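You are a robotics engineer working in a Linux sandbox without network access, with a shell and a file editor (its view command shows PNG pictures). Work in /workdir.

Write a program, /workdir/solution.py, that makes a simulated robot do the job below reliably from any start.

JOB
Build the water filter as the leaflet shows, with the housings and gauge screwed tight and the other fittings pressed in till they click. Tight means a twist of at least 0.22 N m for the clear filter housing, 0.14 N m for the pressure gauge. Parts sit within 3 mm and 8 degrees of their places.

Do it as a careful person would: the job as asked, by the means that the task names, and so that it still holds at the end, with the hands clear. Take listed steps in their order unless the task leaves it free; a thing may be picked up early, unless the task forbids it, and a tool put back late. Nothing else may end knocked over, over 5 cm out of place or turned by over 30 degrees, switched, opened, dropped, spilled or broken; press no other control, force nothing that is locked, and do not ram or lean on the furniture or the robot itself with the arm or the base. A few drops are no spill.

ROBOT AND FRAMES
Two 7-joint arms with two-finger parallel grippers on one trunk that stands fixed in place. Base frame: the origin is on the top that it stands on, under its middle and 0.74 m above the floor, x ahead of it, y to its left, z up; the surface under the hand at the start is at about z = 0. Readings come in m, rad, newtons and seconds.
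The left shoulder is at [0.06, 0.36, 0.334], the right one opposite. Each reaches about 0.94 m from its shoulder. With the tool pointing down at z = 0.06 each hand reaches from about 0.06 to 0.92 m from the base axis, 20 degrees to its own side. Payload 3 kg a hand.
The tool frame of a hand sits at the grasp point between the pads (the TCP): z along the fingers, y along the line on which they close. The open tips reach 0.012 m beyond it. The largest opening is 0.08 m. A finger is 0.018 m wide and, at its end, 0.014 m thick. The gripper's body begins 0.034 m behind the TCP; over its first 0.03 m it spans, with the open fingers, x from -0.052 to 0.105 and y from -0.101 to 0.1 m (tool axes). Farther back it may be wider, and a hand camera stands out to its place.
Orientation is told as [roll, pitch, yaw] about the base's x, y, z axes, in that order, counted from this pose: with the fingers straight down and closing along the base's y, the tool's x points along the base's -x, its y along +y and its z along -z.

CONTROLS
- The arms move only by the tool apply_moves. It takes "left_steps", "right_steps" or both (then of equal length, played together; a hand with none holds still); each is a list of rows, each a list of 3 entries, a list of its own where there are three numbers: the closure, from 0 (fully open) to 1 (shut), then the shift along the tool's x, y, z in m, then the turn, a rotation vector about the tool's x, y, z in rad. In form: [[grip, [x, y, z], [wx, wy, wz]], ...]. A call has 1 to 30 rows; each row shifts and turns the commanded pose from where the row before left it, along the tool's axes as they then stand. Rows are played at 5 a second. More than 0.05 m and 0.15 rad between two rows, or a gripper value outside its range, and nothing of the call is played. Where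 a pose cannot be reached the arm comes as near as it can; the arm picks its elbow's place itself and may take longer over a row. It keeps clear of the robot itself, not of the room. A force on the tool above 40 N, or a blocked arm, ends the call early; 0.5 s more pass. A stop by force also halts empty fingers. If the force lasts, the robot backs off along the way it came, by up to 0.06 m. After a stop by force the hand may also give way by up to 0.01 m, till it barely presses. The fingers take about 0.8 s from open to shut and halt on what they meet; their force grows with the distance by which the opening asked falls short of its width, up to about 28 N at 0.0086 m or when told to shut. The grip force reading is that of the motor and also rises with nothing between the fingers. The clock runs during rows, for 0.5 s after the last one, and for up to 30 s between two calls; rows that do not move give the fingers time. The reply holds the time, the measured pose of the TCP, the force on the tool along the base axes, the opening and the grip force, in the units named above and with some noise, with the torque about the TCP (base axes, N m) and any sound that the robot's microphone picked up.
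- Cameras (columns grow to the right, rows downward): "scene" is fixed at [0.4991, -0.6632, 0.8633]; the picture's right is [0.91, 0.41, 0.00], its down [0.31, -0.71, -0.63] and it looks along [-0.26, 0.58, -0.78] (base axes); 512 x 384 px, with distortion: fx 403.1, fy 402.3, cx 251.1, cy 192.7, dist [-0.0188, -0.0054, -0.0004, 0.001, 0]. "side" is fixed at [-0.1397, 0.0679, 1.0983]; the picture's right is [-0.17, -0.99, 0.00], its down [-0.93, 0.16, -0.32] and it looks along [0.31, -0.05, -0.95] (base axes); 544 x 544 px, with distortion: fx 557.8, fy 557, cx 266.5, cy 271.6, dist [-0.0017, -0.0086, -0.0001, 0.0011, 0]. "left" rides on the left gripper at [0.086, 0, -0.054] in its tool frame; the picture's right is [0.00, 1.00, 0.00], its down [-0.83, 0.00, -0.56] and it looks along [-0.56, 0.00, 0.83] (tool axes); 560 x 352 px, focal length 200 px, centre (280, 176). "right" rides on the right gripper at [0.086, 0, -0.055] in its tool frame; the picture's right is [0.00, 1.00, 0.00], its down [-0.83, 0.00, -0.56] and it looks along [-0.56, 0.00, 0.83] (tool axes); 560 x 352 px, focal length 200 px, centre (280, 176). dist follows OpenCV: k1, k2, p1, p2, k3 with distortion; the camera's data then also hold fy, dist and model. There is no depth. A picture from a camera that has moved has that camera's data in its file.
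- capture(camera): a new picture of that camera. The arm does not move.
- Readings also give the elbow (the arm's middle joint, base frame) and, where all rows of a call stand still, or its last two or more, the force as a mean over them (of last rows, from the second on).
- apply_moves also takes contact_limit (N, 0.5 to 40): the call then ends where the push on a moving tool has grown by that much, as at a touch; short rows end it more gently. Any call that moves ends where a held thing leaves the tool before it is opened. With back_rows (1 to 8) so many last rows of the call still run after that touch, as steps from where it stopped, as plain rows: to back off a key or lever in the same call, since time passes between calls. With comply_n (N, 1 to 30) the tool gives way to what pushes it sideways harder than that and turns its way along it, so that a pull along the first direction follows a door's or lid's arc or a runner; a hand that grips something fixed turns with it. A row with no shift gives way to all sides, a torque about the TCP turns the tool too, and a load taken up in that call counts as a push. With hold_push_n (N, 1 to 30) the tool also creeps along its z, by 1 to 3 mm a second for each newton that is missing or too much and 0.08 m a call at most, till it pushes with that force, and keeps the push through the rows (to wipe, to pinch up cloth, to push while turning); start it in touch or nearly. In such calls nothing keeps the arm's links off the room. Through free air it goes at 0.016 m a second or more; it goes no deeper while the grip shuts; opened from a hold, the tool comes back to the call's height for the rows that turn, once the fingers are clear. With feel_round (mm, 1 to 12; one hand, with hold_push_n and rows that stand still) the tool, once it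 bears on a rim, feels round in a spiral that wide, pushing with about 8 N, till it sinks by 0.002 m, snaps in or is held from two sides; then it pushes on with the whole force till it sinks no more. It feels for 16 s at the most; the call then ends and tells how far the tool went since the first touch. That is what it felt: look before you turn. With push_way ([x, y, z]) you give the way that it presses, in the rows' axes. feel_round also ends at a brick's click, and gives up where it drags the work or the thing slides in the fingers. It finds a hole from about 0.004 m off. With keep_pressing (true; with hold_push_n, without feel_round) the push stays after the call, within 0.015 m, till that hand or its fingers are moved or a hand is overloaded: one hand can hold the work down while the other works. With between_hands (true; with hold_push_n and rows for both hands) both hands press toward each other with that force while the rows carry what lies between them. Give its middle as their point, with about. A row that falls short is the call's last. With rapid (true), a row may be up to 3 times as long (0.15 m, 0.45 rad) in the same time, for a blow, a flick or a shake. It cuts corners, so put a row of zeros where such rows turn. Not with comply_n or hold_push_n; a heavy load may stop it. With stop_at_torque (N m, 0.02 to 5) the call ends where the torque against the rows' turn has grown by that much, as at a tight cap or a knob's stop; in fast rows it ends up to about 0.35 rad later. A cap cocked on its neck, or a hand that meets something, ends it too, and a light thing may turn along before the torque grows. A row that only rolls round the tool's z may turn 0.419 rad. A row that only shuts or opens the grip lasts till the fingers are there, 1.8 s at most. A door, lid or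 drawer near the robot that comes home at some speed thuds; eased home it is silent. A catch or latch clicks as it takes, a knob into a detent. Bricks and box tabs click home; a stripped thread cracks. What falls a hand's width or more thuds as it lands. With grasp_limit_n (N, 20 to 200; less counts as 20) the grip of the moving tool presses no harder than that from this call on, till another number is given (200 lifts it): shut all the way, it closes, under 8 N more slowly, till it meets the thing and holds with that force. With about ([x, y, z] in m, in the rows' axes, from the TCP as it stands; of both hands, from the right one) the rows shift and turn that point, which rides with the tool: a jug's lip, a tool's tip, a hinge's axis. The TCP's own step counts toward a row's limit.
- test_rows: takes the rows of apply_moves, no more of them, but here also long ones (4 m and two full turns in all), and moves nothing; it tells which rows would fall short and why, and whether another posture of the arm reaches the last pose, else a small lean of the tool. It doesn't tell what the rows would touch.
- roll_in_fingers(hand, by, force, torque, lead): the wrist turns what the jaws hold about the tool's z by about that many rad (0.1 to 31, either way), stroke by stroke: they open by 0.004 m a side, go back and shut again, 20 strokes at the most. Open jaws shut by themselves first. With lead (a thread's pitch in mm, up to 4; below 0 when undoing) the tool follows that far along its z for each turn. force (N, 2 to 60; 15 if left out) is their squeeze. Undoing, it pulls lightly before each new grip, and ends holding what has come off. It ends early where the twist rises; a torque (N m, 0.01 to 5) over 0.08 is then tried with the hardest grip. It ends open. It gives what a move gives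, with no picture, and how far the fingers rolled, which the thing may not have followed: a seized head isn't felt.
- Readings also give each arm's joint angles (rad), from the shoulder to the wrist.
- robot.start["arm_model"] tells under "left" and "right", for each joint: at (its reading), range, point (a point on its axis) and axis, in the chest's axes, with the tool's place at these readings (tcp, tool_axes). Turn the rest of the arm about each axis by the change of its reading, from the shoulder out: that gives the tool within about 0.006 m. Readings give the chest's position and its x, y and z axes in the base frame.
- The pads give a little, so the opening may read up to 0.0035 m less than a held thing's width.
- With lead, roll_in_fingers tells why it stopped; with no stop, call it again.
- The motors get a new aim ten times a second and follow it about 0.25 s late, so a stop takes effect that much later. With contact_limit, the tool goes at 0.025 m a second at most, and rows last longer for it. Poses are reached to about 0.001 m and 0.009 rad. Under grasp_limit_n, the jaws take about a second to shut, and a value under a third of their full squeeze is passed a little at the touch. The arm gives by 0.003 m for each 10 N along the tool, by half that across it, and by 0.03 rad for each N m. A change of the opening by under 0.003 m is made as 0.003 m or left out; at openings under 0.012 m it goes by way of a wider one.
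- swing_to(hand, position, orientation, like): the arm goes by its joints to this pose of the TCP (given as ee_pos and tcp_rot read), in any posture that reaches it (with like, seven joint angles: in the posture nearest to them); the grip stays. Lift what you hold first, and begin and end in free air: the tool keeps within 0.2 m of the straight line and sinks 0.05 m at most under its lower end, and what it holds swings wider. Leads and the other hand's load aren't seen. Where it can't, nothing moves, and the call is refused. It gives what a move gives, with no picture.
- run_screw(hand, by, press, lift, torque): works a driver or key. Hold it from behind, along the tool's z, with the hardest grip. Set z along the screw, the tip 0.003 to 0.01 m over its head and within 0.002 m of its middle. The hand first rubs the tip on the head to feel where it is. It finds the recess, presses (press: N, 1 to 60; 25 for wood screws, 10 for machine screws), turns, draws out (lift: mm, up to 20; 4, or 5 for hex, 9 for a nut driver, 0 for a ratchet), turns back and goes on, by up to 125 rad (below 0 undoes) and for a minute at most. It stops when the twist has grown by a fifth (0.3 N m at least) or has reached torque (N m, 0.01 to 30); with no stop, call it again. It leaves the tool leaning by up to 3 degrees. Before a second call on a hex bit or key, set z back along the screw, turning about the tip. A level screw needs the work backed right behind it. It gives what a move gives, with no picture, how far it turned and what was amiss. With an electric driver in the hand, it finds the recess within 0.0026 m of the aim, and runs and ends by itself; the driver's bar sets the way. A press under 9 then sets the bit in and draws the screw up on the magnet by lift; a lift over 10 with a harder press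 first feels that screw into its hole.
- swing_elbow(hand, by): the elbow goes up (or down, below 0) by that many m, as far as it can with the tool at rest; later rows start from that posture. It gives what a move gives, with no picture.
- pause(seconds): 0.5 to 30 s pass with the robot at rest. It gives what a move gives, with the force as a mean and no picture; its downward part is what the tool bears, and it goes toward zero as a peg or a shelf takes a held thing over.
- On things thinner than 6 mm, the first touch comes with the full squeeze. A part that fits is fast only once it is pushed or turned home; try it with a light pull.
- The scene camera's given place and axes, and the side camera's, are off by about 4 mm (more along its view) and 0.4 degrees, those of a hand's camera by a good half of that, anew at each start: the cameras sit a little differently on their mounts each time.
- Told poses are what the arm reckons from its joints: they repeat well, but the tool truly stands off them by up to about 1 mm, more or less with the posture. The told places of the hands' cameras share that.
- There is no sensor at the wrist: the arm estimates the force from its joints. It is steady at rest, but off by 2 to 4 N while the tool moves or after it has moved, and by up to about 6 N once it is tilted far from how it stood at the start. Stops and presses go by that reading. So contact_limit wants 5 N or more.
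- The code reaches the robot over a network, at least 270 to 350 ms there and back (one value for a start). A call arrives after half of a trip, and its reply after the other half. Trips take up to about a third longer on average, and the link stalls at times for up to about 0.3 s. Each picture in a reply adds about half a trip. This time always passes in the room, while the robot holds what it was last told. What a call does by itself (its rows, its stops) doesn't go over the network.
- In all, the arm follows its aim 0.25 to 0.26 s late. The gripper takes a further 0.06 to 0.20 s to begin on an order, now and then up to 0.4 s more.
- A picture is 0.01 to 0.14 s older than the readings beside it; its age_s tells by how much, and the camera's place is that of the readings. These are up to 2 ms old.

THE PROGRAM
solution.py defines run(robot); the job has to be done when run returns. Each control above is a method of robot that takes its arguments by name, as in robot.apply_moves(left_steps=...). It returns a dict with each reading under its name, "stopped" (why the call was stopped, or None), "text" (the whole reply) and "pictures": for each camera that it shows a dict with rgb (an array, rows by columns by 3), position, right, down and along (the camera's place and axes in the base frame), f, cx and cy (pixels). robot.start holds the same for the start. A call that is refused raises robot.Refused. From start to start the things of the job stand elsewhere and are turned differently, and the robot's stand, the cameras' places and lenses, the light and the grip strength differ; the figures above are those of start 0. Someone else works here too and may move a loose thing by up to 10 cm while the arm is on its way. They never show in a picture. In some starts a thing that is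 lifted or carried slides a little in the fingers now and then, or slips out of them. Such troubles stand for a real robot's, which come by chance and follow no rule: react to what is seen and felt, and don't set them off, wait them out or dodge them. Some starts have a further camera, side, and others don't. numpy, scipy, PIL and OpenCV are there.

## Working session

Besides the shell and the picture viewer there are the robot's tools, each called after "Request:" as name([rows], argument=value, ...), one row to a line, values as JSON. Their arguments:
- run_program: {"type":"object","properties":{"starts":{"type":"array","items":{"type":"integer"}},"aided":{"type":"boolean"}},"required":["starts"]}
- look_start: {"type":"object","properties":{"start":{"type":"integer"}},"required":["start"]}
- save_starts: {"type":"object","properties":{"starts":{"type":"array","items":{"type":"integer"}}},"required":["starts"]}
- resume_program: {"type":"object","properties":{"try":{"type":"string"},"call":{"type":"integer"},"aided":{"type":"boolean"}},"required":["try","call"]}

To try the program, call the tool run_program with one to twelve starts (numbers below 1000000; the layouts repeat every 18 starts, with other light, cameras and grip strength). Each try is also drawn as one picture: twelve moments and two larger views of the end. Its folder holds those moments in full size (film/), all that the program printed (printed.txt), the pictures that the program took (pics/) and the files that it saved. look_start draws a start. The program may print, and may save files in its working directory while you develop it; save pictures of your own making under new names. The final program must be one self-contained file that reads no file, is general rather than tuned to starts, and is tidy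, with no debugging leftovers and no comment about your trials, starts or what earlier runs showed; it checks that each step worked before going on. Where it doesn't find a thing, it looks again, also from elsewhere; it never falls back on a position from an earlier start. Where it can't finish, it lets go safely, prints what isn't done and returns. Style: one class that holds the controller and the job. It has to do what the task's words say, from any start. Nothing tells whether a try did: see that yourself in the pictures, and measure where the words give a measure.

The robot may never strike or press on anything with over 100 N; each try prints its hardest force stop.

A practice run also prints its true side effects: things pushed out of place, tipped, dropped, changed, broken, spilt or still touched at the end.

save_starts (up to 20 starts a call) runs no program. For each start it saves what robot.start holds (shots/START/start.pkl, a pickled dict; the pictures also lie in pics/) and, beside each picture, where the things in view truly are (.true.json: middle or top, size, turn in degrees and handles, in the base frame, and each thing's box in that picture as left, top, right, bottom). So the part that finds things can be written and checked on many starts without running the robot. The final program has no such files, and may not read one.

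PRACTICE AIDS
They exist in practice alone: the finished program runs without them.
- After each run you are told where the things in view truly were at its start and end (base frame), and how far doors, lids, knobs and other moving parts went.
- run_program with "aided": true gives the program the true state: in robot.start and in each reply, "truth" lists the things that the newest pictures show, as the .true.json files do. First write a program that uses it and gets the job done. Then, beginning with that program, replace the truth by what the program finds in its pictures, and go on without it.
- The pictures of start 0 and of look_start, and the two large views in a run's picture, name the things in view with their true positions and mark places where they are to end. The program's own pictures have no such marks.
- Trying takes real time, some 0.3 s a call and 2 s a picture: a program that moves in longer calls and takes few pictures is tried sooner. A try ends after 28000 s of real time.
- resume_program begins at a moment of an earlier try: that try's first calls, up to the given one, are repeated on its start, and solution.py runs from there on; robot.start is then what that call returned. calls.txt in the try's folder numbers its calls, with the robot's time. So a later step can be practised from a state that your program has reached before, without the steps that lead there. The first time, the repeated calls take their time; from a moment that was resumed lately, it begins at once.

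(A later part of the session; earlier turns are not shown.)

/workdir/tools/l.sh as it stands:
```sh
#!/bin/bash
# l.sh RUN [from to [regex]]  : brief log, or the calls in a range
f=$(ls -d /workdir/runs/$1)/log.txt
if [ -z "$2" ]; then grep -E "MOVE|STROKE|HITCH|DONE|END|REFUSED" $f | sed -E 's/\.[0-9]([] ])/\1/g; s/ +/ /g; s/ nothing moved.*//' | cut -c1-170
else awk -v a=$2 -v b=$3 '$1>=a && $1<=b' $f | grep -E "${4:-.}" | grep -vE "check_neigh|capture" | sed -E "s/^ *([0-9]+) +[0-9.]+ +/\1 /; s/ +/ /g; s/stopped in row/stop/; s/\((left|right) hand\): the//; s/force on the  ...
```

```bash
cd /workdir && cat src/42_plan.py src/44_ways.py
```

```text
# ------------------------------------------------------ room for the hand

CELL, MAP_LOW, MAP_SIZE = 1.5 * MM, np.array([-0.15, -0.85]), np.array([720, 1160])
# Margins of the fingers and of the hand's body, in cells, and what it costs to have less.
MARGINS = (((1, np.inf), (2, 1.5), (4, 0.5)), ((2, np.inf), (4, 4.0), (7, 2.0), (10, 0.8)))


def shell(rods, blocks, step, count):
    shape = make_shape(rods, blocks, step)
    return np.float32(np.vstack([shape.points[clearance(shape, shape.points) > -MM], skin(shape, count).points]))


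HAND_POINTS = shell([rod(-110, -94, 32), rod(-175, -110, 44), rod((0, 0, -125), (-62, -62, -125), 16),
                     rod((30, 0, -96), (85, 0, -75), 9)],
                    [block((-20, -102, -105), (20, 102, -34)), block((-52, -16, -80), (-20, 16, -43)),
                     block((-14, -15, -28), (14, 15, 0), within=frame(CAMERA_PLACE, turn(-34 * DEG * Y)))], 8 * MM, 330)
FINGER_POINTS = shell([], finger_blocks(0.002), 4 * MM, 120)
FINGER_SIDES = np.float32(np.sign(FINGER_POINTS) * Y)


def cells_of(points):
    return np.int32((points[..., :2] - np.float32(MAP_LOW)) / np.float32(CELL) + 0.5).clip(0, MAP_SIZE - 1)


@functools.lru_cache(120)
def top_view(kind, pose_bytes):
    """The window of the map that a thing covers, and the heights of its top there."""
    shape, pose = SHAPES[kind], np.frombuffer(pose_bytes).reshape(4, 4)
    corners = cells_of(carry(pose, shape.middle + CORNERS * shape.half))
    window = tuple(slice(low, high + 1) for low, high in zip(corners.min(0), corners.max(0)))
    spots = np.moveaxis(np.mgrid[window], 0, -1) * CELL + MAP_LOW
    eye = np.append(spots.mean((0, 1)) + 0.1, 1000)
    rays = np.pad(spots.reshape(-1, 2), ((0, 0), (0, 1))) - eye
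    depth = cast(shape, local(pose, eye), rays @ pose[:3, :3]).min(1).reshape(spots.shape[:2])
    return window, np.float32(eye[2] * (1 - np.minimum(depth, 1)))


def relief(things, widest=10):
    """Height maps of the things, widened by 0, 1, 2 ... cells."""
    maps = [np.zeros(MAP_SIZE, np.float32)]
    for thing in things:
        window, heights = top_view(thing.kind, thing.pose.tobytes())
        maps[0][window] = np.maximum(maps[0][window], heights)
    for k in range(widest):
        maps.append(cv2.dilate(maps[-1], cv2.getStructuringElement((cv2.MORPH_CROSS, cv2.MORPH_RECT)[k % 2], (3, 3))))
    return maps


def headroom(maps, poses, points):
    """For each height map and pose, how far the lowest of the points stays above the map."""
    room = np.empty((len(maps), len(poses)))
    for first in range(0, len(poses), 200):
        some = np.float32(poses[first:first + 200])
        x, y, z = (some[:, :3, :3] @ np.float32(points.T) + some[:, :3, 3:]).transpose(1, 0, 2)
        row, column = (np.int32((value - float(low)) / CELL + 0.5).clip(0, size - 1)
                       for value, low, size in zip((x, y), MAP_LOW, MAP_SIZE))
        index = row * MAP_SIZE[1] + column
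        room[:, first:first + 200] = [(z - heights.take(index)).min(1) for heights in maps]
    return room


def finger_points(opening):
    return FINGER_POINTS + FINGER_SIDES * (opening / 2 - MM)


def crowding(maps, tools, points, margins, above):
    """What it costs that the points have little room when the tool comes straight down to each pose."""
    cells, prices = np.transpose(margins)
    room = headroom([maps[int(k)] for k in cells], tools, points)
    return np.where(room < np.reshape(above(cells), (-1, 1)), prices[:, None], 0).sum(0)


def hand_costs(maps, own, tools, grip):
    """For each tool pose at a part, what the hand's place costs and how wide the fingers may open there."""
    costs = (np.arccos(np.clip(-tools[:, 2, 2], -1, 1)) / (45 * DEG)) ** 2 + 15 * tools[:, 2, 1] ** 2
    costs += np.clip(2.2 - 5 * tools[:, 2, :3] @ unit(CAMERA_PLACE), 0, 2.5)
    costs[(tools[:, 2, 2] > 0.1) | (np.abs(tools[:, 2, 1]) > 0.6)] = np.inf
    openings, live = np.zeros(len(tools)), np.isfinite(costs)
    costs[live] += crowding(maps, tools[live], HAND_POINTS, MARGINS[1], lambda cells: 0.7 * CELL * cells)
    live = np.isfinite(costs)
    costs[live] += crowding(own, tools[live], HAND_POINTS, [(2, np.inf)], lambda cells: 0.003)
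    costs[live] += crowding(maps, tools[live], finger_points(grip.width), MARGINS[0][:1], lambda cells: 0.0004)
    live = np.isfinite(costs)
    widths, tries = grip.width + 2 * MM * np.array(grip.gaps), []
    for rank, points in enumerate(map(finger_points, widths)):
        tries.append(0.6 * rank + crowding(maps, tools[live], points, MARGINS[0], lambda cells: 0.0004)
                     + crowding(own, tools[live], points, MARGINS[0][:1], lambda cells: 0.0004))
    costs[live] += np.min(tries, 0)
    openings[live] = widths[np.argmin(tries, 0)]
    return costs, openings


def arm_room(chain, postures, things, idle):
    """How far the arm stays from the things, and arm and hand from the idle arm."""
    frames = joint_frames(chain, postures)
    balls = arm_balls(frames)
    room = room_round(things + [idle], balls.reshape(-1, 3), 0.13).reshape(balls.shape[:2])
    room = np.minimum(room, balls[..., 2]) - ARM_RADII
    hand = frames[:, 7, :3] @ np.array([(0, -0.09, -0.07, 1), (0, 0.09, -0.07, 1), (0.1, 0, -0.07, 1)]).T
    hand_room = room_round([idle], hand.transpose(0, 2, 1).reshape(-1, 3), 0.06).reshape(-1, 3) - 0.01
    return np.minimum(room.min(1), hand_room.min(1))


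def arm_costs(chain, postures, things, idle):
    costs = posture_costs(chain, postures)
    live = np.isfinite(costs)
    room = arm_room(chain, postures[live], things, idle)
    costs[live] += np.where(room > 0, 1.5 * np.exp(-np.abs(room) / 0.015), np.inf)
    return costs


def reach_costs(chain, tools, rise, things, idle, thorough=False):
    """What it costs the arm to come down by `rise` to each tool pose, and its posture there."""
    tries = []
    for style in itertools.product((1, -1), (0, -0.7, 0.7) if thorough else (0,)):
        postures = rung = postures_for(chain, tools, *style)
        costs = arm_costs(chain, postures, things, idle)
        for height in (rise / 2, rise):
            rung = follow(chain, rung, frame(height * Z) @ tools)
            costs = np.maximum(costs, arm_costs(chain, rung, things, idle))
        tries.append((costs, postures))
    costs, postures = map(np.array, zip(*tries))
    best = costs.argmin(0), np.arange(len(tools))
    return costs[best], postures[best]


# ------------------------------------------------------------------ grips

def hold(width, tips, cost=0.0, beyond=None, aside=0, spins=(0,), leans=(0, 90), gaps=(9, 4)):
    """A way to hold a part, in mm and degrees: the fingertips come down to the height `tips` of the upright
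    part and pass its axis by at most `beyond`. The hand leans about the line of closing, either way."""
    leans = {side * lean for lean in range(leans[0], leans[1] + 1, (*leans, 15)[2]) for side in (-1, 1)}
    return Record(width=width, tips=tips, cost=cost, beyond=beyond, aside=aside, spins=spins, leans=leans, gaps=gaps)


def barrel_holds(width, *heights):
    return ([hold(width, tips, 0.3 + 0.1 * rank ** 2, gaps=(12, 5)) for rank, tips in enumerate(heights)]
            + [hold(width, tips, 1.5, 5, leans=(45, 135), gaps=(12, 5)) for tips in (5, 38, 70)])


HOLDS = {
    "ring": [hold(3.6, tips, cost, aside=side * 26.5, leans=(0, 45), gaps=(5, 3.2))
             for tips, cost in ((-2.5, 0), (0.7, 2.5)) for side in (-1, 1)],
    **{colour: barrel_holds(40.2, 55, 45, 66, 76) for colour in COLLARS},
    "housing": [hold(30.8, 96.5), hold(30.8, 96.5, 1.5, 3, leans=(60, 90), gaps=(10, 7, 4))] + barrel_holds(54.6, 73, 50),
    "elbow": [hold(37.1, tips, cost, beyond, side * -9.45, (side * 90,), leans) for side in (-1, 1)
              for tips, cost, beyond, leans in ((18, 0, None, (0, 60)), (21, 0.3, 7, (36, 90, 6)), (21, 2, 4, (45, 135)))]
    + [hold(18.2, 18, 0.5, spins=(0, 180), leans=(0, 60))],
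    "gauge": [hold(39.5, 16), hold(39.5, 21, 0.5), hold(39.5, 18, 1.5, 5, leans=(45, 180))],
    "stopper": [hold(15.2, 12.5), hold(15.2, 15.5, 1.0), hold(15.2, 12.5, 0.4, 5, leans=(30, 135))],
    "knob": [hold(29, 2.5), hold(29, 8, 0.8), hold(29, 12, 2.0), hold(29, 2.5, 0.8, 8, leans=(30, 180))],
    "spout": [hold(9.3, tips, cost, spins=spins, leans=(0, 60)) for tips in (121, 100, 70)
              for spins, cost in (((0, 180), 0), ((-30, 30, 150, 210), 0.8))],
}


@functools.lru_cache(None)
def grips_of(kind):
    """All the poses of the tool in a part's frame at which it may be held."""
    grips = []
    for way in HOLDS[kind]:
        for spin, lean in itertools.product(way.spins, np.radians(sorted(way.leans))):
            sine, cosine = abs(math.sin(lean)), math.cos(lean)
            depth, span = 9 * sine + max(12 * cosine, -9 * cosine), 12 * sine + 9 * abs(cosine)
            back = max(0, span - (way.beyond or span))
            if kind == "ring" and lean:
                bite = 2.5 - way.tips
                back = 12 * sine - 9 * cosine + (min(18 * cosine, bite * cosine / sine) - bite * sine / cosine) / 2
            place = np.array([back * np.sign(lean), way.aside, way.tips + depth]) * MM
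            pose = frame(axes=turn(spin * DEG * Z)) @ frame(place, turn(lean * Y) @ DOWN)
            eye = carry(pose, CAMERA_PLACE)
            blind = length(eye[:2]) < 0.045 and kind != "ring" or kind == "spout" and eye[0] > 3 * abs(eye[1])
            grips.append(Record(pose=pose, width=way.width * MM, gaps=way.gaps, tips=way.tips * MM,
                                cost=way.cost + 0.8 * blind))
    return grips


def rough_grips(part):
    """Grips right across a small part that does not stand, wherever two of its sides face each other."""
    grips, points = [], carry(part.pose, np.vstack([part.shape.points, probes(part.kind).hull]))
    for spin in spins(24) if part.shape.reach < 0.04 and part.pose[2, 2] < 0.9 and part.kind != "ring" else ():
        along = points @ spin[:, 1]
        ends = np.array([points[np.abs(along - end) < MM].mean(0) for end in (along.min(), along.max())])
        tips = max(points[:, 2].min() + 0.0025, ends[:, 2].min() - 0.008)
        for lean in np.radians(range(-45, 46, 15)) if angle_between(ends[1] - ends[0], spin[:, 1]) < 20 * DEG else ():
            place = np.append(ends.mean(0)[:2], tips + 0.009 * abs(math.sin(lean)) + 0.012 * math.cos(lean))
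            grips.append(Record(pose=inverse(part.pose) @ frame(place, spin @ turn(lean * Y) @ DOWN),
                                width=np.ptp(along), gaps=(8, 4), tips=0.0, cost=2.5))
    return grips


def alike_poses(kind, pose, flips=True):
    """The poses at which a part is much the same to the fingers, among them those that let them close level."""
    if kind not in ROUND:
        droop = np.clip(-pose[2, 0] * pose[2, 1], -0.2, 0.2)
        return (pose @ frame(axes=turn(droop * Z)))[None]
    slope = pose[2, :2] if length(pose[2, :2]) > 0.1 else pose[0, :2]
    poses = [pose @ frame(axes=turn((azimuth_of(slope) + k * 15 * DEG) * Z)) for k in range(24)]
    if flips and kind in TWO_ENDED:
        poses += [pose @ turned(np.eye(4), turn(math.pi * Y), SHAPES[kind].middle) for pose in poses]
    return np.array(poses)


# ------------------------------------------------------------------ plans

SKEWS = np.array([(0, 0, 0), (0, 0, 7.5)])


def failure_costs(arm, tools):
    """What it costs that poses are like those at which the arm has failed."""
    costs = np.zeros(len(tools))
    for tool in arm.failures:
        near = np.linalg.norm(tools[:, :3, 3] - tool[:3, 3], axis=1) < 0.02
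        costs += near * 12 * np.exp(-np.sum((tools - tool)[:, :3, :3] ** 2, (1, 2)) / 0.3)
    return costs


def best_stances(scene, kind, pose, grips, rise, taking=False):
    """For each arm and each of the numbered grips, the easiest stance at a part with the given pose.

    The scene holds the arms that may be used, the other things with their maps, and stances that have failed.
    """
    own, poses, stances = relief([make_thing(kind, pose)], 2), alike_poses(kind, pose, taking), []
    if taking and scene.thorough:
        poses = np.concatenate([poses @ turned(np.eye(4), turn(skew * DEG), SHAPES[kind].middle) for skew in SKEWS])
    for number, grip in grips.items():
        tools = poses @ grip.pose
        costs, openings = hand_costs(scene.maps, own, tools, grip)
        stances += [Record(grip=grip, number=number, part=poses[k], tool=tools[k], opening=openings[k], cost=costs[k])
                    for k in np.flatnonzero(np.isfinite(costs))]
    best = {}
    for arm in scene.arms * bool(stances):
        tools = np.array([stance.tool for stance in stances])
        costs, postures = reach_costs(arm.chain, tools, rise, scene.things, arm.idle_twin, scene.thorough)
        for stance, cost, posture in zip(stances, costs + failure_costs(arm, tools), postures):
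            key = arm.name, stance.number
            if stance.cost + cost < (best[key].cost if key in best else np.inf):
                best[key] = Record(**{**vars(stance), "cost": stance.cost + cost}, arm=arm, posture=posture, rise=rise)
    return best


def best_move(takes, puts):
    """The easiest pair of stances that share an arm and a grip; its cost is infinite if there is none."""
    moves = [Record(take=takes[key], put=put, cost=takes[key].cost + put.cost + put.grip.cost)
             for key, put in puts.items() if key in takes]
    return min(moves, key=lambda move: move.cost, default=Record(cost=np.inf))


def at_rest(kind, pose):
    """A seen pose, set upright and down on the table, a board or its rails where it nearly is so."""
    way = Z * np.sign(pose[2, 2])
    if kind != "spout" and angle_between(pose[:3, 2], way) < 6 * DEG:
        pose = turned(pose, turn_onto(pose[:3, 2], way), carry(pose, SHAPES[kind].middle))
    levels = (1, 9, 16, DECK + 1) if kind == "ring" else (0, 8, DECK)
    drop = min((foot_of(kind, pose) - height * MM for height in levels), key=abs)
    return shifted(pose, -drop * Z * (-0.004 < drop < 0.002))


def open_spots(maps, kind, old_place, count=4):
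    """Flat places with room round them, within easy reach, where a part may be set down."""
    heights, reach = maps[0][::4, ::4], SHAPES[kind].reach
    spots = np.moveaxis(np.indices(heights.shape), 0, -1) * 4 * CELL + MAP_LOW
    flat = cv2.morphologyEx(heights, cv2.MORPH_GRADIENT, np.ones((3, 3))) < 0.001
    to_step, to_thing, to_tall = (4 * CELL * cv2.distanceTransform(np.uint8(mask), cv2.DIST_L2, 5) for mask in
                                  (flat & (heights < 0.01), maps[2][::4, ::4] < 0.02, maps[2][::4, ::4] < 0.06))
    from_arm = np.hypot(spots[..., 0] - 0.06, np.abs(spots[..., 1]) - 0.36)
    merit = to_tall.clip(0, 0.16) + to_thing.clip(0, 0.08) - 2 * (np.abs(from_arm - 0.39) - 0.06).clip(0)
    merit -= (np.abs(spots[..., 1]) - 0.3).clip(0) + (0.1 - np.linalg.norm(spots - old_place[:2], axis=2)).clip(0)
    merit[(to_step < 0.6 * reach + 0.01) | (np.abs(spots[..., 1]) > 0.52) | (spots[..., 0] < 0.2)] = -np.inf
    for _ in range(count):
        best = np.unravel_index(merit.argmax(), merit.shape)
        if np.isfinite(merit[best]):
            yield np.append(spots[best], heights[best])
        merit[np.linalg.norm(spots - spots[best], axis=2) < 0.12] = -np.inf


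def spins(count):
    return [turn(2 * math.pi * k / count * Z) for k in range(count)]


def stations(scene, part):
    """Poses at which a part can be left for a new grip, each with the depth by which it sinks in there."""
    kind, axes = part.kind, part.pose[:3, :3]
    loose = [thing for thing in scene.things if thing.kind in HOLDS]
    for foot in socket_feet(kind, scene.things):
        if room_round(loose, foot[None] + 0.015 * Z)[0] > 0.025:
            yield from ((frame(foot, spin), STEMS[kind][0] * MM) for spin in spins(1 if kind in ROUND else 6))
    if abs(axes[2, 2]) < 0.55:
        axes = turn_onto(axes[:, 2], unit(axes[:, 2] * (1, 1, 0))) @ axes
    standing, lying = [np.eye(3)] * (kind not in STEMS), [spin @ axes for spin in spins(4) if abs(axes[2, 2]) < 0.9]
    spots = list(open_spots(scene.maps, kind, middle_of(part)))
    for axes, spot in [*itertools.product(standing, spots), *itertools.product(lying, spots[:2])]:
        place = (spot - axes @ part.shape.middle) * (1, 1, 0) + (spot[2] - foot_of(kind, frame(axes=axes))) * Z
        yield frame(place, axes), 0.0


def plan_move(scene, part, goal, depth, detour, takes=None):
    """The next move of a part toward its goal: straight there or, where that is easier by `detour`, to a station.

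    A part that is not round may also wait loosely in its goal, turned another way. With no goal, it is put aside.
    """
    def stances(pose, sink, keys, final=False):
        found = best_stances(scene, part.kind, pose, {number: grips[number] for _, number in keys}, sink + 0.04)
        for stance in found.values():
            stance.depth, stance.final = sink, final
        return found

    def by_way_of(pose, sink, keys, ends):
        found = stances(pose, sink, keys)
        if found and goal is not None:
            numbered = {number: grips[number] for _, number in ends}
            rest = best_move(best_stances(scene, part.kind, pose, numbered, 0.05, True), ends).cost
            for stance in found.values():
                stance.cost += rest + detour
        return found

    grips = dict(enumerate(grips_of(part.kind) + rough_grips(part)))
    takes = takes or best_stances(scene, part.kind, part.pose, grips, 0.05, True)
    grips.update({stance.number: stance.grip for stance in takes.values()})
    keys = [(None, number) for number in grips if takes]
    puts = {} if goal is None else stances(goal, depth, keys, True)
    least = sum(min((stance.cost for stance in side.values()), default=0) for side in (takes, puts)) + detour
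    if part.kind not in ROUND and puts and best_move(takes, puts).cost > least + 2:
        for found in [by_way_of(goal @ frame(0.005 * Z, spin), depth - 0.005, keys, puts) for spin in spins(8)[1:]]:
            puts.update({key: put for key, put in found.items() if key not in puts or put.cost < puts[key].cost})
    best = best_move(takes, puts)
    for pose, sink in stations(scene, part) if takes else ():
        if best.cost < least + 4:
            break
        best = min(best, best_move(takes, by_way_of(pose, sink, takes, puts)), key=lambda move: move.cost)
    best.part = part
    return best


def plan_stroke(scene, kind, pose):
    """The stance from which an upright round part is best turned clockwise, with the `sweep` of one stroke."""
    own, poses, best = relief([make_thing(kind, pose)], 2), alike_poses(kind, pose), Record(cost=np.inf)
    for grip in (Record(**{**vars(grip), "gaps": (5,)}) for grip in grips_of(kind) if grip.cost == 0):
        tools = poses @ grip.pose
        room, openings = hand_costs(scene.maps, own, tools, grip)
        for arm in scene.arms * bool(room.min() + 3 < best.cost):
            worst, first = reach_costs(arm.chain, tools, 0.05, scene.things, arm.idle_twin, scene.thorough)
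            worst, postures = worst + room + failure_costs(arm, tools), first
            for count in range(1, 23):
                postures = follow(arm.chain, postures, np.roll(tools, count, 0))
                here = np.roll(room, count) + arm_costs(arm.chain, postures, scene.things, arm.idle_twin)
                worst = np.maximum(worst, here)
                postures[worst > best.cost] = np.nan
                k = worst.argmin()
                if worst[k] + 70 / count < best.cost:
                    best = Record(arm=arm, grip=grip, tool=tools[k], posture=first[k], opening=openings[k],
                                  sweep=count * 15 * DEG, cost=worst[k] + 70 / count)
    return best


def plan_poke(scene, place, headings):
    """The easiest stance at which the shut fingers come down on a place, closing along one of the headings."""
    tools, stances = [], []
    for heading, lean in itertools.product(headings, np.radians(range(-60, 61, 15))):
        axes = turn((heading - math.pi / 2) * Z) @ turn(lean * Y) @ DOWN
        tools.append(frame(place - axes @ (-0.009 * np.sign(lean), 0, 0.012), axes))
    tools = np.array(tools)
    room = hand_costs(scene.maps, scene.maps, tools, Record(width=0, gaps=(0,)))[0]
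    for arm in scene.arms:
        costs, postures = reach_costs(arm.chain, tools, 0.05, scene.things, arm.idle_twin, True)
        costs += room + failure_costs(arm, tools)
        k = costs.argmin()
        stances.append(Record(arm=arm, tool=tools[k], posture=postures[k], cost=costs[k], opening=0))
    return min(stances, key=lambda stance: stance.cost)


def lookout(eye, heading, dip):
    """The tool pose at which the hand's camera looks from a point along a heading, dipped by so many degrees."""
    axes = turn(heading * DEG * Z) @ turn((dip - 56) * DEG * Y) @ DOWN
    return frame(eye - axes @ CAMERA_PLACE, axes)


def lookouts(scene, place):
    """Stances of the best placed arm from which its camera sees a place on the table."""
    eyes = [(0.28 * (math.sin(dip * DEG) * Z - math.cos(dip * DEG) * level(heading * DEG))
             + aside * level((heading + 90) * DEG) + (*place[:2], 0.03), heading, dip)
            for heading, dip, aside in itertools.product(range(0, 360, 30), (56, 78), (-0.1, 0, 0.1))]
    tools, choices = np.array([lookout(*eye) for eye in eyes]), []
    room = crowding(scene.maps, tools, np.vstack([HAND_POINTS, finger_points(0.08)]), [(10, np.inf)], lambda _: 0.02)
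    hidden = [2 * np.any(room_round(scene.things, np.linspace(place, eye, 30)[2:]) < 0) for eye, _, _ in eyes]
    for arm in scene.arms:
        costs, postures = reach_costs(arm.chain, tools, 0, scene.things, arm.idle_twin)
        costs += room + hidden + failure_costs(arm, tools)
        choices.append([Record(arm=arm, tool=tools[k], posture=postures[k], cost=costs[k], eye=eyes[k][0])
                        for k in np.flatnonzero(np.isfinite(costs))])
    return max(choices, key=lambda stances: sum(math.exp(-stance.cost) for stance in stances))


# ------------------------------------------------------------------- ways

PARKED = np.array([-0.25, -0.6, 0, 2.35, 0, 1.25, 0])
WAY_MARGINS = ((3, np.inf), (6, 6), (10, 3))


def ladder(chain, tool, posture, points, things, idle):
    """Rungs from a pose straight up, as far as the arm gets, each with the cost of leaving or arriving there."""
    rungs, lowest = [], carry(tool, points)[:, 2].min()
    for height in 0.03 * np.arange(12):
        if height:
            posture = follow(chain, posture, shifted(tool, height * Z), 4)[0]
            if np.isnan(posture[0]) or arm_room(chain, posture, things, idle)[0] < -0.015:
                break
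        cost = 10 * height + 60 * max(0, 0.135 - lowest - height)
        rungs.append(Record(tool=shifted(tool, height * Z), posture=posture, cost=cost))
    return rungs


def joint_line(start, end, step):
    return np.linspace(start, end, 2 + int(length(end - start) / step))


def plan_way(scene, chain, start, goal, points, idle):
    """The way between two stances for a hand made of the points: up, by the joints to above the goal, and down."""
    def swing_cost(start, end):
        postures = joint_line(start, end, 0.04)
        tools = joint_frames(chain, postures)[:, 7]
        room = arm_room(chain, postures, scene.things, idle).min()
        return (crowding(scene.maps, tools, points, WAY_MARGINS, lambda cells: 1.5 * CELL * cells).max()
                + (2 * math.exp(-room / 0.02) if room > -0.02 else np.inf) + length(end - start))

    ups, downs = (ladder(chain, end.tool, end.posture, points, scene.things, idle) for end in (start, goal))
    best = Record(cost=np.inf)
    for up, down in sorted(itertools.product(ups, downs), key=lambda pair: pair[0].cost + pair[1].cost):
        if up.cost + down.cost + length(up.posture - down.posture) + 0.5 < best.cost:
            way = Record(rungs=[up, down], cost=up.cost + down.cost + swing_cost(up.posture, down.posture))
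            best = min(best, way, key=lambda way: way.cost)
    if best.cost > 9 + length(start.posture - goal.posture):
        for heading, lean in itertools.product((-0.8, -0.25, 0.25, 0.8), (-0.6, -0.1)):
            posture = np.array([heading, lean, 0, 1.9 - 0.75 * lean, 0, 1.25, (start.posture + goal.posture)[6] / 2])
            via = Record(posture=posture, tool=joint_frames(chain, posture)[0, 7])
            (first, up), (second, down) = (min(((rung.cost + swing_cost(rung.posture, posture), rung) for rung in rungs),
                                               key=lambda pair: pair[0]) for rungs in (ups, downs))
            best = min(best, Record(rungs=[up, via, down], cost=first + second + 1), key=lambda way: way.cost)
    return best
```

```bash
cd /workdir && cat src/20_models.py src/36_track.py; tools/l.sh 014_start7 | tail -40
```

```text
# ----------------------------------------------------------------- things

def finger_blocks(opening):
    half = opening / 2 / MM
    steps = ((9, 0, 14, -9, 12), (10, 6, 21, -19, -9), (11, 10, 27, -35, -19))
    return [block((-w, side * (half + inner), top), (w, side * (half + outer), tip))
            for side in (-1, 1) for w, inner, outer, top, tip in steps]


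def pad_lines():
    """Edges of the open fingers that their own camera sees."""
    lines = (((8.7, 41.5, 9.83), (8.7, 52.8, 9.83)), ((8.7, 49.28, -5.1), (8.7, 49.28, 7.8)),
             ((8.7, 54.32, -2.5), (8.7, 54.32, 7.8)), ((8.7, 54.32, -3.46), (10.4, 67.05, -26)),
             ((-8, 41.5, -6.6), (-8, 47.8, -6.6)), ((-6, 47.03, -6.6), (6, 47.03, -6.6)))
    return make_shape([rod(*np.multiply(line, (1, side, 1)), 0, rims="") for line in lines for side in (-1, 1)],
                      step=1.5 * MM)


PALM = [block((-19, -102, -60), (19, 102, -34))]
PAD_LINES = pad_lines()
CAMERA_PLACE = np.array([86, 0, -54]) * MM

DECK = 34
COLLARS = {"cream": (-86, 24), "black": (0, 24), "green": (86, 24)}
PORTS = {"elbow": (-120, -44), "gauge": (-60, -44), "stopper": (0, -44), "knob": (60, -44), "spout": (120, -44)}
# Sockets on the parts boards: x, y, top and bore.
SOCKETS = {"grey board": ((-42, -5, 22, 5), (52, -5, 22, 5)), "blue board": ((0, -80, 21, 5), (45, 92, 29, 6.3))}
# Length and radius of the fittings' stems.
STEMS = {"elbow": (12, 4.7), "gauge": (11, 4.5), "stopper": (10.5, 4.3), "spout": (18, 5.9)}
FURNITURE = ("base", "leaflet", "grey board", "blue board")
TWO_ENDED = ("ring", *COLLARS)
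ROUND = ("housing", "stopper", "knob", "gauge", *TWO_ENDED)


def base_shape():
    rods = []
    for colour, (x, y) in COLLARS.items():
        rods += [rod((x, y, DECK), (x, y, 48.5), 23.9, bore=21.8, rims="S"),
                 rod((x, y, 37), (x, y, 50.7), 22.4, bore=21.8, rims="se"), rod((x, y, 37), (x, y, 56), 6.4),
                 rod((x, y, DECK), (x, y, 36.9), 21.8, colour, rims="")]
    for port, radius, bore, top in (("elbow", 10, 5.1, 47.7), ("gauge", 9, 5.2, 45.5), ("stopper", 9, 4.9, 45.5),
                                    ("knob", 9, 0, 40), ("knob", 3.9, 0, 52.5), ("spout", 11, 6.2, 53.5)):
        rods.append(rod(PORTS[port] + (DECK,), PORTS[port] + (top,), radius, bore=bore, rims="SEe"))
    for z in (3.5, DECK - 3.5):
        rods += pipe([(141.5 * a, 66.5 * b, z) for a, b in ((1, 1), (-1, 1), (-1, -1), (1, -1), (1, 1))], 3.5, None)
    return make_shape(rods, [block((-145, -70, 3.5), (145, 70, DECK - 3.5), "white", edges=False),
                             block((-141.5, -66.5, 0), (141.5, 66.5, DECK), "white", edges=False)], 4 * MM)


def board_shape(name, colour, rails=()):
    sockets = [rod((x, y, 8), (x, y, top), bore + 3, bore=bore, rims="e") for x, y, top, bore in SOCKETS[name]]
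    bars = [block((x - 2, -117.5, 8), (x + 2, -53.5, 15), edges=False) for x in rails]
    return make_shape(sockets, [block((-124.5, -124.5, 0), (124.5, 124.5, 8), colour)] + bars, 6 * MM)


def leaflet_shape():
    front, back = frame((0, -99 * MM, 0), turn(-30 * DEG * X)), frame((0, 96.5 * MM, 0), turn(9.5 * DEG * X))
    return make_shape([], [block((-210.5, 0, 5.5), (210.5, 1, 303), "white", front),
                           block((-200, -1, 0), (200, 0, 265), None, back, edges=False)], 8 * MM)


def spout_shape():
    bend = [(29.8 * (1 - math.cos(a)), 0, 124.1 + 29.8 * math.sin(a)) for a in np.linspace(0, 162 * DEG, 9)]
    tube = pipe([(0, 0, 38)] + bend, 4.55, "steel")
    tube[-1].rims = "E"
    return make_shape(tube + [rod(0, 18, 5.9, "steel", rims="S"), rod(18, 37.5, 9.8, "steel")])


SHAPES = {
    "base": base_shape(),
    "robot": make_shape([rod(0, 75, 48), rod((0, 0, 75), (-120, 0, 1030), 20)]
                        + [rod((60, y, 0), (60, y, 400), 72) for y in (-360, 360)], [block((-125, -32, 75), (62, 32, 102))]),
    "berth": make_shape([rod((60, y, 40), (60, y, 430), 95) for y in (-360, 360)]),
    "walls": make_shape([], [block((0, -1700, 0), (150, 150, 1500)), block((-1200, 0, 0), (150, 150, 1500))], 1.0),
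    "leaflet": leaflet_shape(),
    "grey board": board_shape("grey board", "grey", [x + side for x in (-84, 0, 84) for side in (-14.5, 14.5)]),
    "blue board": board_shape("blue board", "azure"),
    "ring": make_shape(pipe([26.8 * level(k * math.pi / 10) + 2 * Z for k in range(21)], 2, "orange"), step=6 * MM),
    "housing": make_shape([rod(0, 11, 27.3, rims="S"), rod(11, 93, 27.3, "clear", rims="E"),
                           rod(93, 111.3, 15.3, "white", rims="E")], step=4 * MM),
    **{colour: make_shape([rod(0.7, 91.3, 20.1, colour, bore=6.8)]) for colour in COLLARS},
    "stopper": make_shape([rod(0, 10.5, 4.3, "red"), rod(10.5, 25, 7.85, "red")], step=1.5 * MM),
    "knob": make_shape([rod(0, 12, 14.4, "blue", bore=4.5, rims="Ss"), rod(12, 18.5, 14.4, "blue", rims=""),
                        rod(18.5, 20.2, 13.5, "blue", rims="E")], step=2 * MM),
    "gauge": make_shape([rod(0, 12, 4.5, rims="S"), rod(12, 20, 6.5, rims=""), rod(20, 33.5, 20, "black"),
                         rod(33.5, 34, 17.8, "white", rims="E")]),
    "elbow": make_shape([rod(0, 12, 4.7, "white", rims="S"), rod(12, 36.5, 9.1, "white", rims="S"),
                         rod(36.5, 39, 6.5, "white", rims="E"), rod((7, 0, 29), (24.5, 0, 29), 7.6, "white", rims="E"),
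                         rod((24.5, 0, 29), (28, 0, 29), 6.2, "blue", rims="E")], step=2 * MM),
    "spout": spout_shape(),
}


def refit(kind, pose, views, play, screens=(), spreads=(3, 2.5, 2, 1.5, 1, 1)):
    """The thing as the views show it near a known pose, with a `score` of about 1 if it is there."""
    thing = make_thing(kind, pose, play, screens)
    refine([(view, thing) for view in views], spreads)
    thing.score = (rate_poses(kind, thing.pose[None], views)[0] + thing.fit) / CLEAR_SCORE.get(kind, 1.75)
    return thing


def refit_held(kind, pose, view, dice):
    """A held part as its hand's camera shows it. It may have slid down between the pads or turned in them."""
    def fitted(guess, slack):
        play = slack * leeway((0.0006, 0.0004, 0.002), (0.015, 0.03, 0.015), axes)
        play[:3, 3:] = np.cross(play[3:, 3:].T, carry(guess, SHAPES[kind].middle) - pivot).T
        return refit(kind, guess, [view], play)

    across, pivot = view.tool[:3, 1], view.tool[:3, 3]
    ahead = unit(np.cross(across, Z))
    axes = np.column_stack([ahead, across, np.cross(ahead, across)])
    drops = dice.uniform(-0.001, 0.004 if kind == "ring" else 0.035, 700) * dice.choice((0.3, 1), 700)
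    slides = np.array([shifted(turned(pose, turn(angle * across), pivot), axes @ (forth, 0, -drop))
                       for drop, (forth, angle) in zip(drops, dice.standard_t(2, (700, 2)) * (0.001, 0.03))])
    kept, best = fitted(pose, 1), np.argsort(-rate_poses(kind, slides, [view]))
    slid = max((fitted(slides[k], 2) for k in best[[0, 3, 12]]), key=lambda thing: thing.score)
    return slid if slid.score > kept.score + 0.1 else kept


def refit_ring(seat, view, screens):
    """A ring round its collar as a view shows it: down on its seat, or hung up on one side."""
    middle = carry(seat, SHAPES["ring"].middle)
    askew = [shifted(turned(seat, turn(0.32 * level(k * math.pi / 6)), middle), 0.0085 * Z) for k in range(12)]
    down = refit("ring", seat, [view], leeway((0.001, 0.001, 0.0004), 0.01), screens)
    hung = max((refit("ring", pose, [view], leeway(0.001, 0.08), screens) for pose in askew), key=lambda ring: ring.fit)
    return hung if hung.fit > down.fit + 0.05 else down
 28 45 MOVE housing left [451 209 116] tilt0 op49 c0 -> left [387 3 153] tilt0 op49 c0 final w31 tips96 gc0 cpu10 real70
 45 83 STROKE housing left [386 4 148] tilt15 op41 c4 sweep285
 111 217 END 0 cpu11 real323
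```

```bash
cd /workdir && tools/l.sh 014_start7 36 111
```

```text
36 . l 3 [451.8 209.1 139.9] e[-0.3 0.3 -0.8] [0.4 -0.7 0.1] F [0.3, 0.6, -2.2] Mz -0.16 op 31.0 
36 way c2.9 [260, 244]
37 . l 3 [452.4 209.8 260.6] e[0.4 0.8 0.3] [0.2 -0.3 0.0] F [-0.2, -0.3, -1.4] Mz 0.29 op 31.0 
38 . l swing [386.6 3.5 244.0] e[-65.6 -205.9 -16.5] [-0.5 1.8 -526.0] F [0.2, 1.0, -1.0] Mz 0.16 op 31.0 dq0.05
39 prior housing [386.6 3.6 190.6] err[0.6 -0.4 -0.4] tilt 0.0/0
39 fit fitted housing s0.72 f0.62 d[-0.4 1.1 0.3] [386.2 4.7 190.9] err[0.2 0.7 -0.1] tilt 1.0/0
39 fit fitted housing s0.73 f0.63 d[-0.5 -0.0 0.2] [386.1 4.7 190.9] err[0.1 0.7 -0.1] tilt 1.2/0
39 fit fitted housing s0.72 f0.60 d[-0.4 0.1 0.5] [386.2 5.1 191.4] err[0.2 1.1 0.4] tilt 0.7/0
39 fit fitted housing s0.72 f0.62 d[-0.4 -0.3 0.8] [386.2 4.7 190.9] err[0.2 0.7 -0.1] tilt 1.1/0
39 fit track base s0.80 f0.73 d[-0.2 0.2 0.1] [360.5 -81.3 28.1] err[-0.5 0.7 -0.9] tilt 0.0/0 yaw -91.5/-91.0
40 . l 1 [386.6 4.0 243.6] e[-0.3 0.2 -0.3] [0.0 -2.0 -1.0] F [0.4, 0.6, -0.6] Mz 0.23 op 31.0 
41 . l 23 {contact_limit: 8} [387.0 4.3 154.3] e[0.1 0.5 0.1] [2.0 -2.0 -1.0] F [1.3, 0.5, 1.5] Mz 0.27 op 31.0 ! stop 23  force on the tool changed by as much as was asked
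42 . l 1 {contact_limit: 8} [387.0 4.2 154.3] e[0.1 0.4 0.1] [2.0 -2.0 0.0] F [1.2, 3.7, 2.1] Mz 0.26 op 31.0 
43 . l 1 [387.3 3.2 154.2] e[0.4 -0.6 -0.0] [-6.0 -0.0 0.0] F [1.3, 0.8, 1.0] Mz 0.17 op 49.0 
44 . l 3 [386.9 3.1 194.7] e[-0.0 -0.7 0.5] [-6.0 -0.0 0.0] F [-0.6, 0.1, -1.9] Mz 0.0 op 49.0 
45 fit track base s1.00 f0.80 d[-0.1 0.3 0.0] [360.4 -80.9 28.0] err[-0.6 0.1 -1.0] tilt 0.0/0 yaw -91.4/-91.0
45 fit check_seat housing s0.82 f0.65 d[0.4 0.6 -0.0] [386.9 5.1 101.0] err[-0.1 1.1 -1.0] tilt 0.6/0
45 STROKE housing left [386.5 4.5 148.5] tilt15 op41 c4.1 sweep285
45 way c3.1 [194, 216]
46 . l swing [386.7 4.5 215.4] e[-0.2 1.0 20.9] [89.2 372.9 2601.0] F [-0.8, -0.6, 0.3] Mz -0.08 op 49.0 dq0.12
47 . l 1 [386.7 4.5 215.4] e[0.1 0.0 -0.2] [-0.6 -0.8 1.7] F [-0.8, -0.7, 0.3] Mz -0.08 op 40.9 
48 fit track base s0.97 f0.75 d[0.6 0.0 0.1] [361.0 -80.9 28.1] err[-0.0 0.1 -0.9] tilt 0.0/0 yaw -91.4/-91.0
48 fit approach housing s0.91 f0.62 d[0.4 -0.3 0.0] [387.4 4.2 101.2] err[0.4 0.2 -0.8] tilt 0.3/0
49 . l 1 [386.4 4.7 183.1] e[-0.6 0.2 0.3] [-1.6 1.5 1.3] F [-0.2, -1.0, -1.0] Mz -0.06 op 40.9 
50 fit track base s0.96 f0.79 d[-0.0 -0.2 0.1] [361.0 -81.1 28.1] err[-0.0 -0.1 -0.9] tilt 0.0/0 yaw -91.3/-91.0
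50 fit approach housing s0.90 f0.63 d[0.5 -0.1 0.0] [387.4 4.2 101.1] err[0.4 0.2 -0.9] tilt 0.2/0
51 . l 1 [386.5 4.6 180.5] e[-0.4 0.4 0.5] [-0.9 -1.4 3.2] F [0.3, -1.4, 0.1] Mz -0.09 op 40.9 
52 . l 7 {contact_limit: 8} [387.1 4.3 155.9] e[0.1 -0.0 -0.0] [-0.9 -1.4 3.2] F [-0.8, 0.2, 1.5] Mz 0.17 op 40.9 
53 . l 1 [387.0 4.3 156.0] e[-0.0 -0.0 0.1] [-0.4 -0.7 -9.4] F [-1.0, -0.1, 1.4] Mz 0.11 op 30.7 
54 . l 1 [387.0 4.3 156.0] e[-0.0 0.0 1.0] [-0.3 -0.4 -0.2] F [-1.7, 0.4, 4.0] Mz 0.11 op 30.7 
55 . l 30 {stop_at_torque: 0.8} [387.2 4.0 154.6] e[0.3 -0.4 1.2] [1.3 -1.9 -4.4] F [-0.3, 1.2, 2.9] Mz 0.28 op 30.7 
56 . l 7 {stop_at_torque: 0.8} [387.3 4.0 154.2] e[0.3 -0.4 1.2] [-0.1 -0.6 -8.7] F [-1.1, -0.3, 3.6] Mz 0.1 op 30.7 
57 TRUE [(base, [361.0 -81.0 29.0], -91.0, 0), (housing, [387.0 4.0 100.0], -169.0, 0)]
58 . l 2 [387.2 4.0 154.2] e[0.2 -0.4 1.2] [-0.1 -0.6 -8.7] F [-1.1, -0.7, 3.2] Mz 0.15 op 30.7 
59 . l 1 [387.3 4.0 152.9] e[0.3 -0.4 -0.1] [-0.1 -0.6 -8.7] F [0.7, -0.8, -0.2] Mz 0.14 op 40.9 
60 . l 30 [387.0 4.5 154.0] e[0.0 0.3 0.3] [1.3 -0.7 -4.3] F [0.4, 0.7, -0.3] Mz 0.09 op 40.9 
61 . l 7 [387.2 4.7 154.2] e[0.2 0.5 0.3] [3.7 -0.1 2.5] F [0.6, 0.4, -0.9] Mz 0.06 op 40.9 
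62 . l 1 [387.4 4.4 154.4] e[0.4 0.2 0.5] [3.7 -0.1 -0.5] F [2.1, -0.5, -0.9] Mz 0.09 op 31.0 
63 . l 1 [387.4 4.3 154.4] e[-0.0 -0.1 1.0] [0.2 -0.3 0.0] F [0.8, 0.3, 1.7] Mz 0.09 op 31.0 
64 . l 30 {stop_at_torque: 0.8} [386.9 4.0 152.7] e[0.3 -0.6 0.9] [-0.4 0.6 -4.2] F [2.3, -0.2, 2.7] Mz 0.11 op 31.0 
65 . l 7 {stop_at_torque: 0.8} [387.0 4.0 152.3] e[0.1 -0.8 0.8] [1.9 2.0 -10.0] F [0.2, -3.5, 1.7] Mz 0.23 op 31.0 
66 TRUE [(base, [361.0 -81.0 29.0], -91.0, 0), (housing, [387.0 4.0 98.0], -91.0, 0)]
67 . l 2 [387.0 4.0 152.3] e[0.1 -0.8 0.8] [1.9 2.0 -10.0] F [-0.2, -3.0, 2.3] Mz 0.26 op 31.0 
68 . l 1 [387.3 5.3 151.2] e[0.4 0.5 -0.3] [1.9 2.0 -10.0] F [0.6, -0.8, -0.3] Mz 0.23 op 40.9 
69 . l 30 [387.4 3.4 152.6] e[0.0 -0.6 0.7] [7.0 -1.2 -5.2] F [0.1, 0.4, 0.2] Mz 0.14 op 40.9 
70 . l 7 [387.1 4.5 152.4] e[-0.3 0.1 0.4] [2.6 2.3 -5.7] F [-0.6, -0.9, -0.4] Mz 0.12 op 40.9 
71 . l 1 [387.1 4.5 152.5] e[-0.3 0.1 0.5] [0.8 3.3 -1.7] F [-0.7, -0.9, -0.4] Mz 0.1 op 30.7 
72 . l 1 [387.2 4.5 152.5] e[0.1 0.0 1.0] [-0.1 -0.4 0.3] F [-1.5, -0.6, 2.0] Mz 0.1 op 30.7 
73 . l 30 {stop_at_torque: 0.8} [386.9 3.8 151.2] e[0.1 -0.4 1.2] [0.9 0.5 -5.8] F [1.4, 0.5, 3.4] Mz 0.36 op 30.7 
74 . l 7 {stop_at_torque: 0.8} [387.0 4.1 150.8] e[0.2 -0.3 1.2] [3.7 2.6 -8.4] F [-0.2, 0.9, 2.4] Mz 0.21 op 30.7 
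75 TRUE [(base, [361.0 -81.0 29.0], -91.0, 0), (housing, [387.0 4.0 96.0], -17.0, 0)]
76 . l 2 [387.0 4.1 150.8] e[0.2 -0.3 1.2] [3.7 2.6 -8.4] F [-0.1, 1.0, 2.3] Mz 0.21 op 30.7 
77 . l 1 [386.9 4.1 150.7] e[0.1 -0.3 1.1] [3.7 2.6 -10.4] F [0.2, -0.2, -1.7] Mz 0.24 op 40.6 
78 . l 30 [387.6 4.2 150.1] e[0.4 -0.2 0.2] [5.4 2.2 -1.2] F [-0.3, 0.2, 0.1] Mz -0.04 op 40.6 
79 . l 7 [387.4 4.7 150.3] e[0.3 0.2 0.2] [-1.0 0.7 1.5] F [-0.3, 0.4, -0.9] Mz 0.14 op 40.6 
80 . l 1 [387.5 4.6 150.1] e[0.4 0.1 0.0] [-0.5 1.5 -1.7] F [0.5, -0.1, -0.8] Mz 0.16 op 30.7 
81 . l 1 [387.6 4.6 150.1] e[0.1 -0.0 1.0] [-0.4 -0.4 -0.3] F [-0.6, 0.6, 1.9] Mz 0.17 op 30.7 
82 . l 23 {stop_at_torque: 0.8} [387.0 3.4 149.0] e[0.6 -0.5 1.0] [0.1 0.7 -0.9] F [2.0, 0.5, 3.6] Mz 0.18 op 30.7 
83 TRUE [(base, [361.0 -81.0 29.0], -91.0, 0), (housing, [387.0 4.0 94.0], 171.0, 0)]
84 . l 20 {stop_at_torque: 0.5} [386.7 4.2 148.7] e[0.3 -0.3 1.1] [0.9 0.6 191.6] F [2.7, 0.7, 0.4] Mz 0.14 op 30.7 ! stop 18  torque grew by the amount asked
85 TRUE [(base, [361.0 -81.0 29.0], -91.0, 0), (housing, [387.0 4.0 94.0], 117.0, 0)]
86 . l 2 [386.7 4.2 148.7] e[0.0 0.0 0.0] [0.0 0.0 0.0] F [2.5, 0.9, 0.1] Mz 0.1 op 30.7 
87 . l 1 [386.7 4.3 148.6] e[0.0 0.1 -0.1] [-0.0 0.0 5.0] F [1.7, 0.9, -0.5] Mz 0.31 op 40.9 
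88 . l 30 [386.5 4.6 148.6] e[-0.5 0.1 0.1] [-2.6 0.3 8.1] F [0.0, 0.0, 0.1] Mz 0.14 op 40.9 
89 . l 1 [387.2 4.6 148.8] e[0.2 0.1 0.3] [-2.6 0.3 6.1] F [1.3, -0.9, 0.1] Mz 0.1 op 30.7 
90 . l 1 [387.3 4.3 148.7] e[0.1 -0.3 0.9] [-0.2 0.5 -0.5] F [0.2, 0.2, 3.0] Mz -0.15 op 30.7 
91 . l 5 {stop_at_torque: 0.5} [387.2 4.2 148.7] e[-0.0 -0.3 1.0] [-0.1 0.9 264.8] F [1.1, 1.1, 1.3] Mz -0.18 op 31.0 ! stop 3  torque grew by the amount asked
92 TRUE [(base, [361.0 -81.0 29.0], -91.0, 0), (housing, [387.0 4.0 94.0], 119.0, 0)]
93 . l 2 [387.2 4.2 148.7] e[0.0 0.0 0.0] [0.0 0.0 0.0] F [1.2, 0.8, 0.1] Mz -0.17 op 31.0 
94 . l 1 [387.1 4.3 148.6] e[-0.1 0.1 -0.1] [0.9 -0.5 11.0] F [0.7, 0.8, -0.1] Mz 0.07 op 40.9 
95 . l 1 [387.1 4.3 148.6] e[-0.1 0.1 0.1] [0.5 1.2 6.5] F [0.6, 0.5, 0.0] Mz 0.09 op 40.9 
96 . l 1 [387.2 4.3 148.5] e[-0.0 0.1 0.0] [0.5 1.2 6.5] F [1.2, 0.1, 0.0] Mz 0.07 op 30.7 
97 . l 1 [387.2 4.3 148.5] e[-0.0 0.0 1.0] [0.1 0.4 1.5] F [0.6, 0.9, 2.7] Mz -0.12 op 30.7 
98 . l 5 {stop_at_torque: 0.5} [387.2 4.3 148.5] e[-0.0 0.0 1.1] [-0.6 -1.0 248.3] F [0.4, 0.8, 1.1] Mz 0.03 op 31.0 ! stop 3  torque grew by the amount asked
99 TRUE [(base, [361.0 -81.0 29.0], -91.0, 0), (housing, [387.0 4.0 94.0], 118.0, 0)]
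100 . l 2 [387.2 4.3 148.5] e[0.0 0.0 0.0] [0.0 0.0 0.0] F [0.3, 1.1, 0.7] Mz 0.02 op 31.0 
101 . l 1 [387.2 4.3 148.5] e[0.0 0.0 0.0] [0.0 0.0 0.0] F [0.4, 0.8, 0.6] Mz 0.16 op 40.9 
102 . l 1 [387.2 4.4 148.4] e[0.0 0.1 -0.1] [1.1 0.2 7.0] F [0.5, 0.7, 0.7] Mz -0.05 op 40.9 
103 . l 1 [387.3 4.3 148.4] e[0.1 0.0 -0.1] [2.0 1.9 4.5] F [1.1, 0.3, 0.6] Mz -0.05 op 30.7 
104 . l 1 [387.3 4.3 148.4] e[0.0 0.0 0.9] [0.0 0.4 -0.0] F [0.0, 0.8, 3.5] Mz -0.07 op 30.7 
105 . l 5 {stop_at_torque: 0.5} [387.2 4.3 148.3] e[-0.1 0.2 0.9] [-0.8 -0.1 270.5] F [-0.2, 0.9, 0.5] Mz -0.13 op 31.0 ! stop 3  torque grew by the amount asked
106 TRUE [(base, [361.0 -81.0 29.0], -91.0, 0), (housing, [387.0 4.0 94.0], 119.0, 0)]
107 . l 2 [387.2 4.3 148.3] e[0.0 0.0 0.0] [0.0 0.0 0.0] F [-0.4, 0.6, 0.1] Mz -0.13 op 30.7 
108 . l 1 [387.2 4.3 148.3] e[0.0 0.0 0.0] [0.0 0.0 0.0] F [-0.3, 0.8, 0.0] Mz 0.01 op 40.9 
109 . l 1 [387.2 4.4 148.2] e[-0.0 0.1 -0.3] [0.4 1.0 -1.5] F [-1.0, 0.8, -0.3] Mz 0.07 op 40.9 
110 . l 1 [387.3 4.4 148.2] e[0.1 0.1 -0.3] [0.4 1.0 -1.5] F [-0.6, 0.4, -0.1] Mz 0.04 op 30.7 
111 . l 1 [387.3 4.3 148.2] e[0.0 -0.1 1.0] [0.0 0.4 -0.2] F [-1.6, 1.1, 2.7] Mz 0.07 op 30.7 
111 END 0 cpu11 real323
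```

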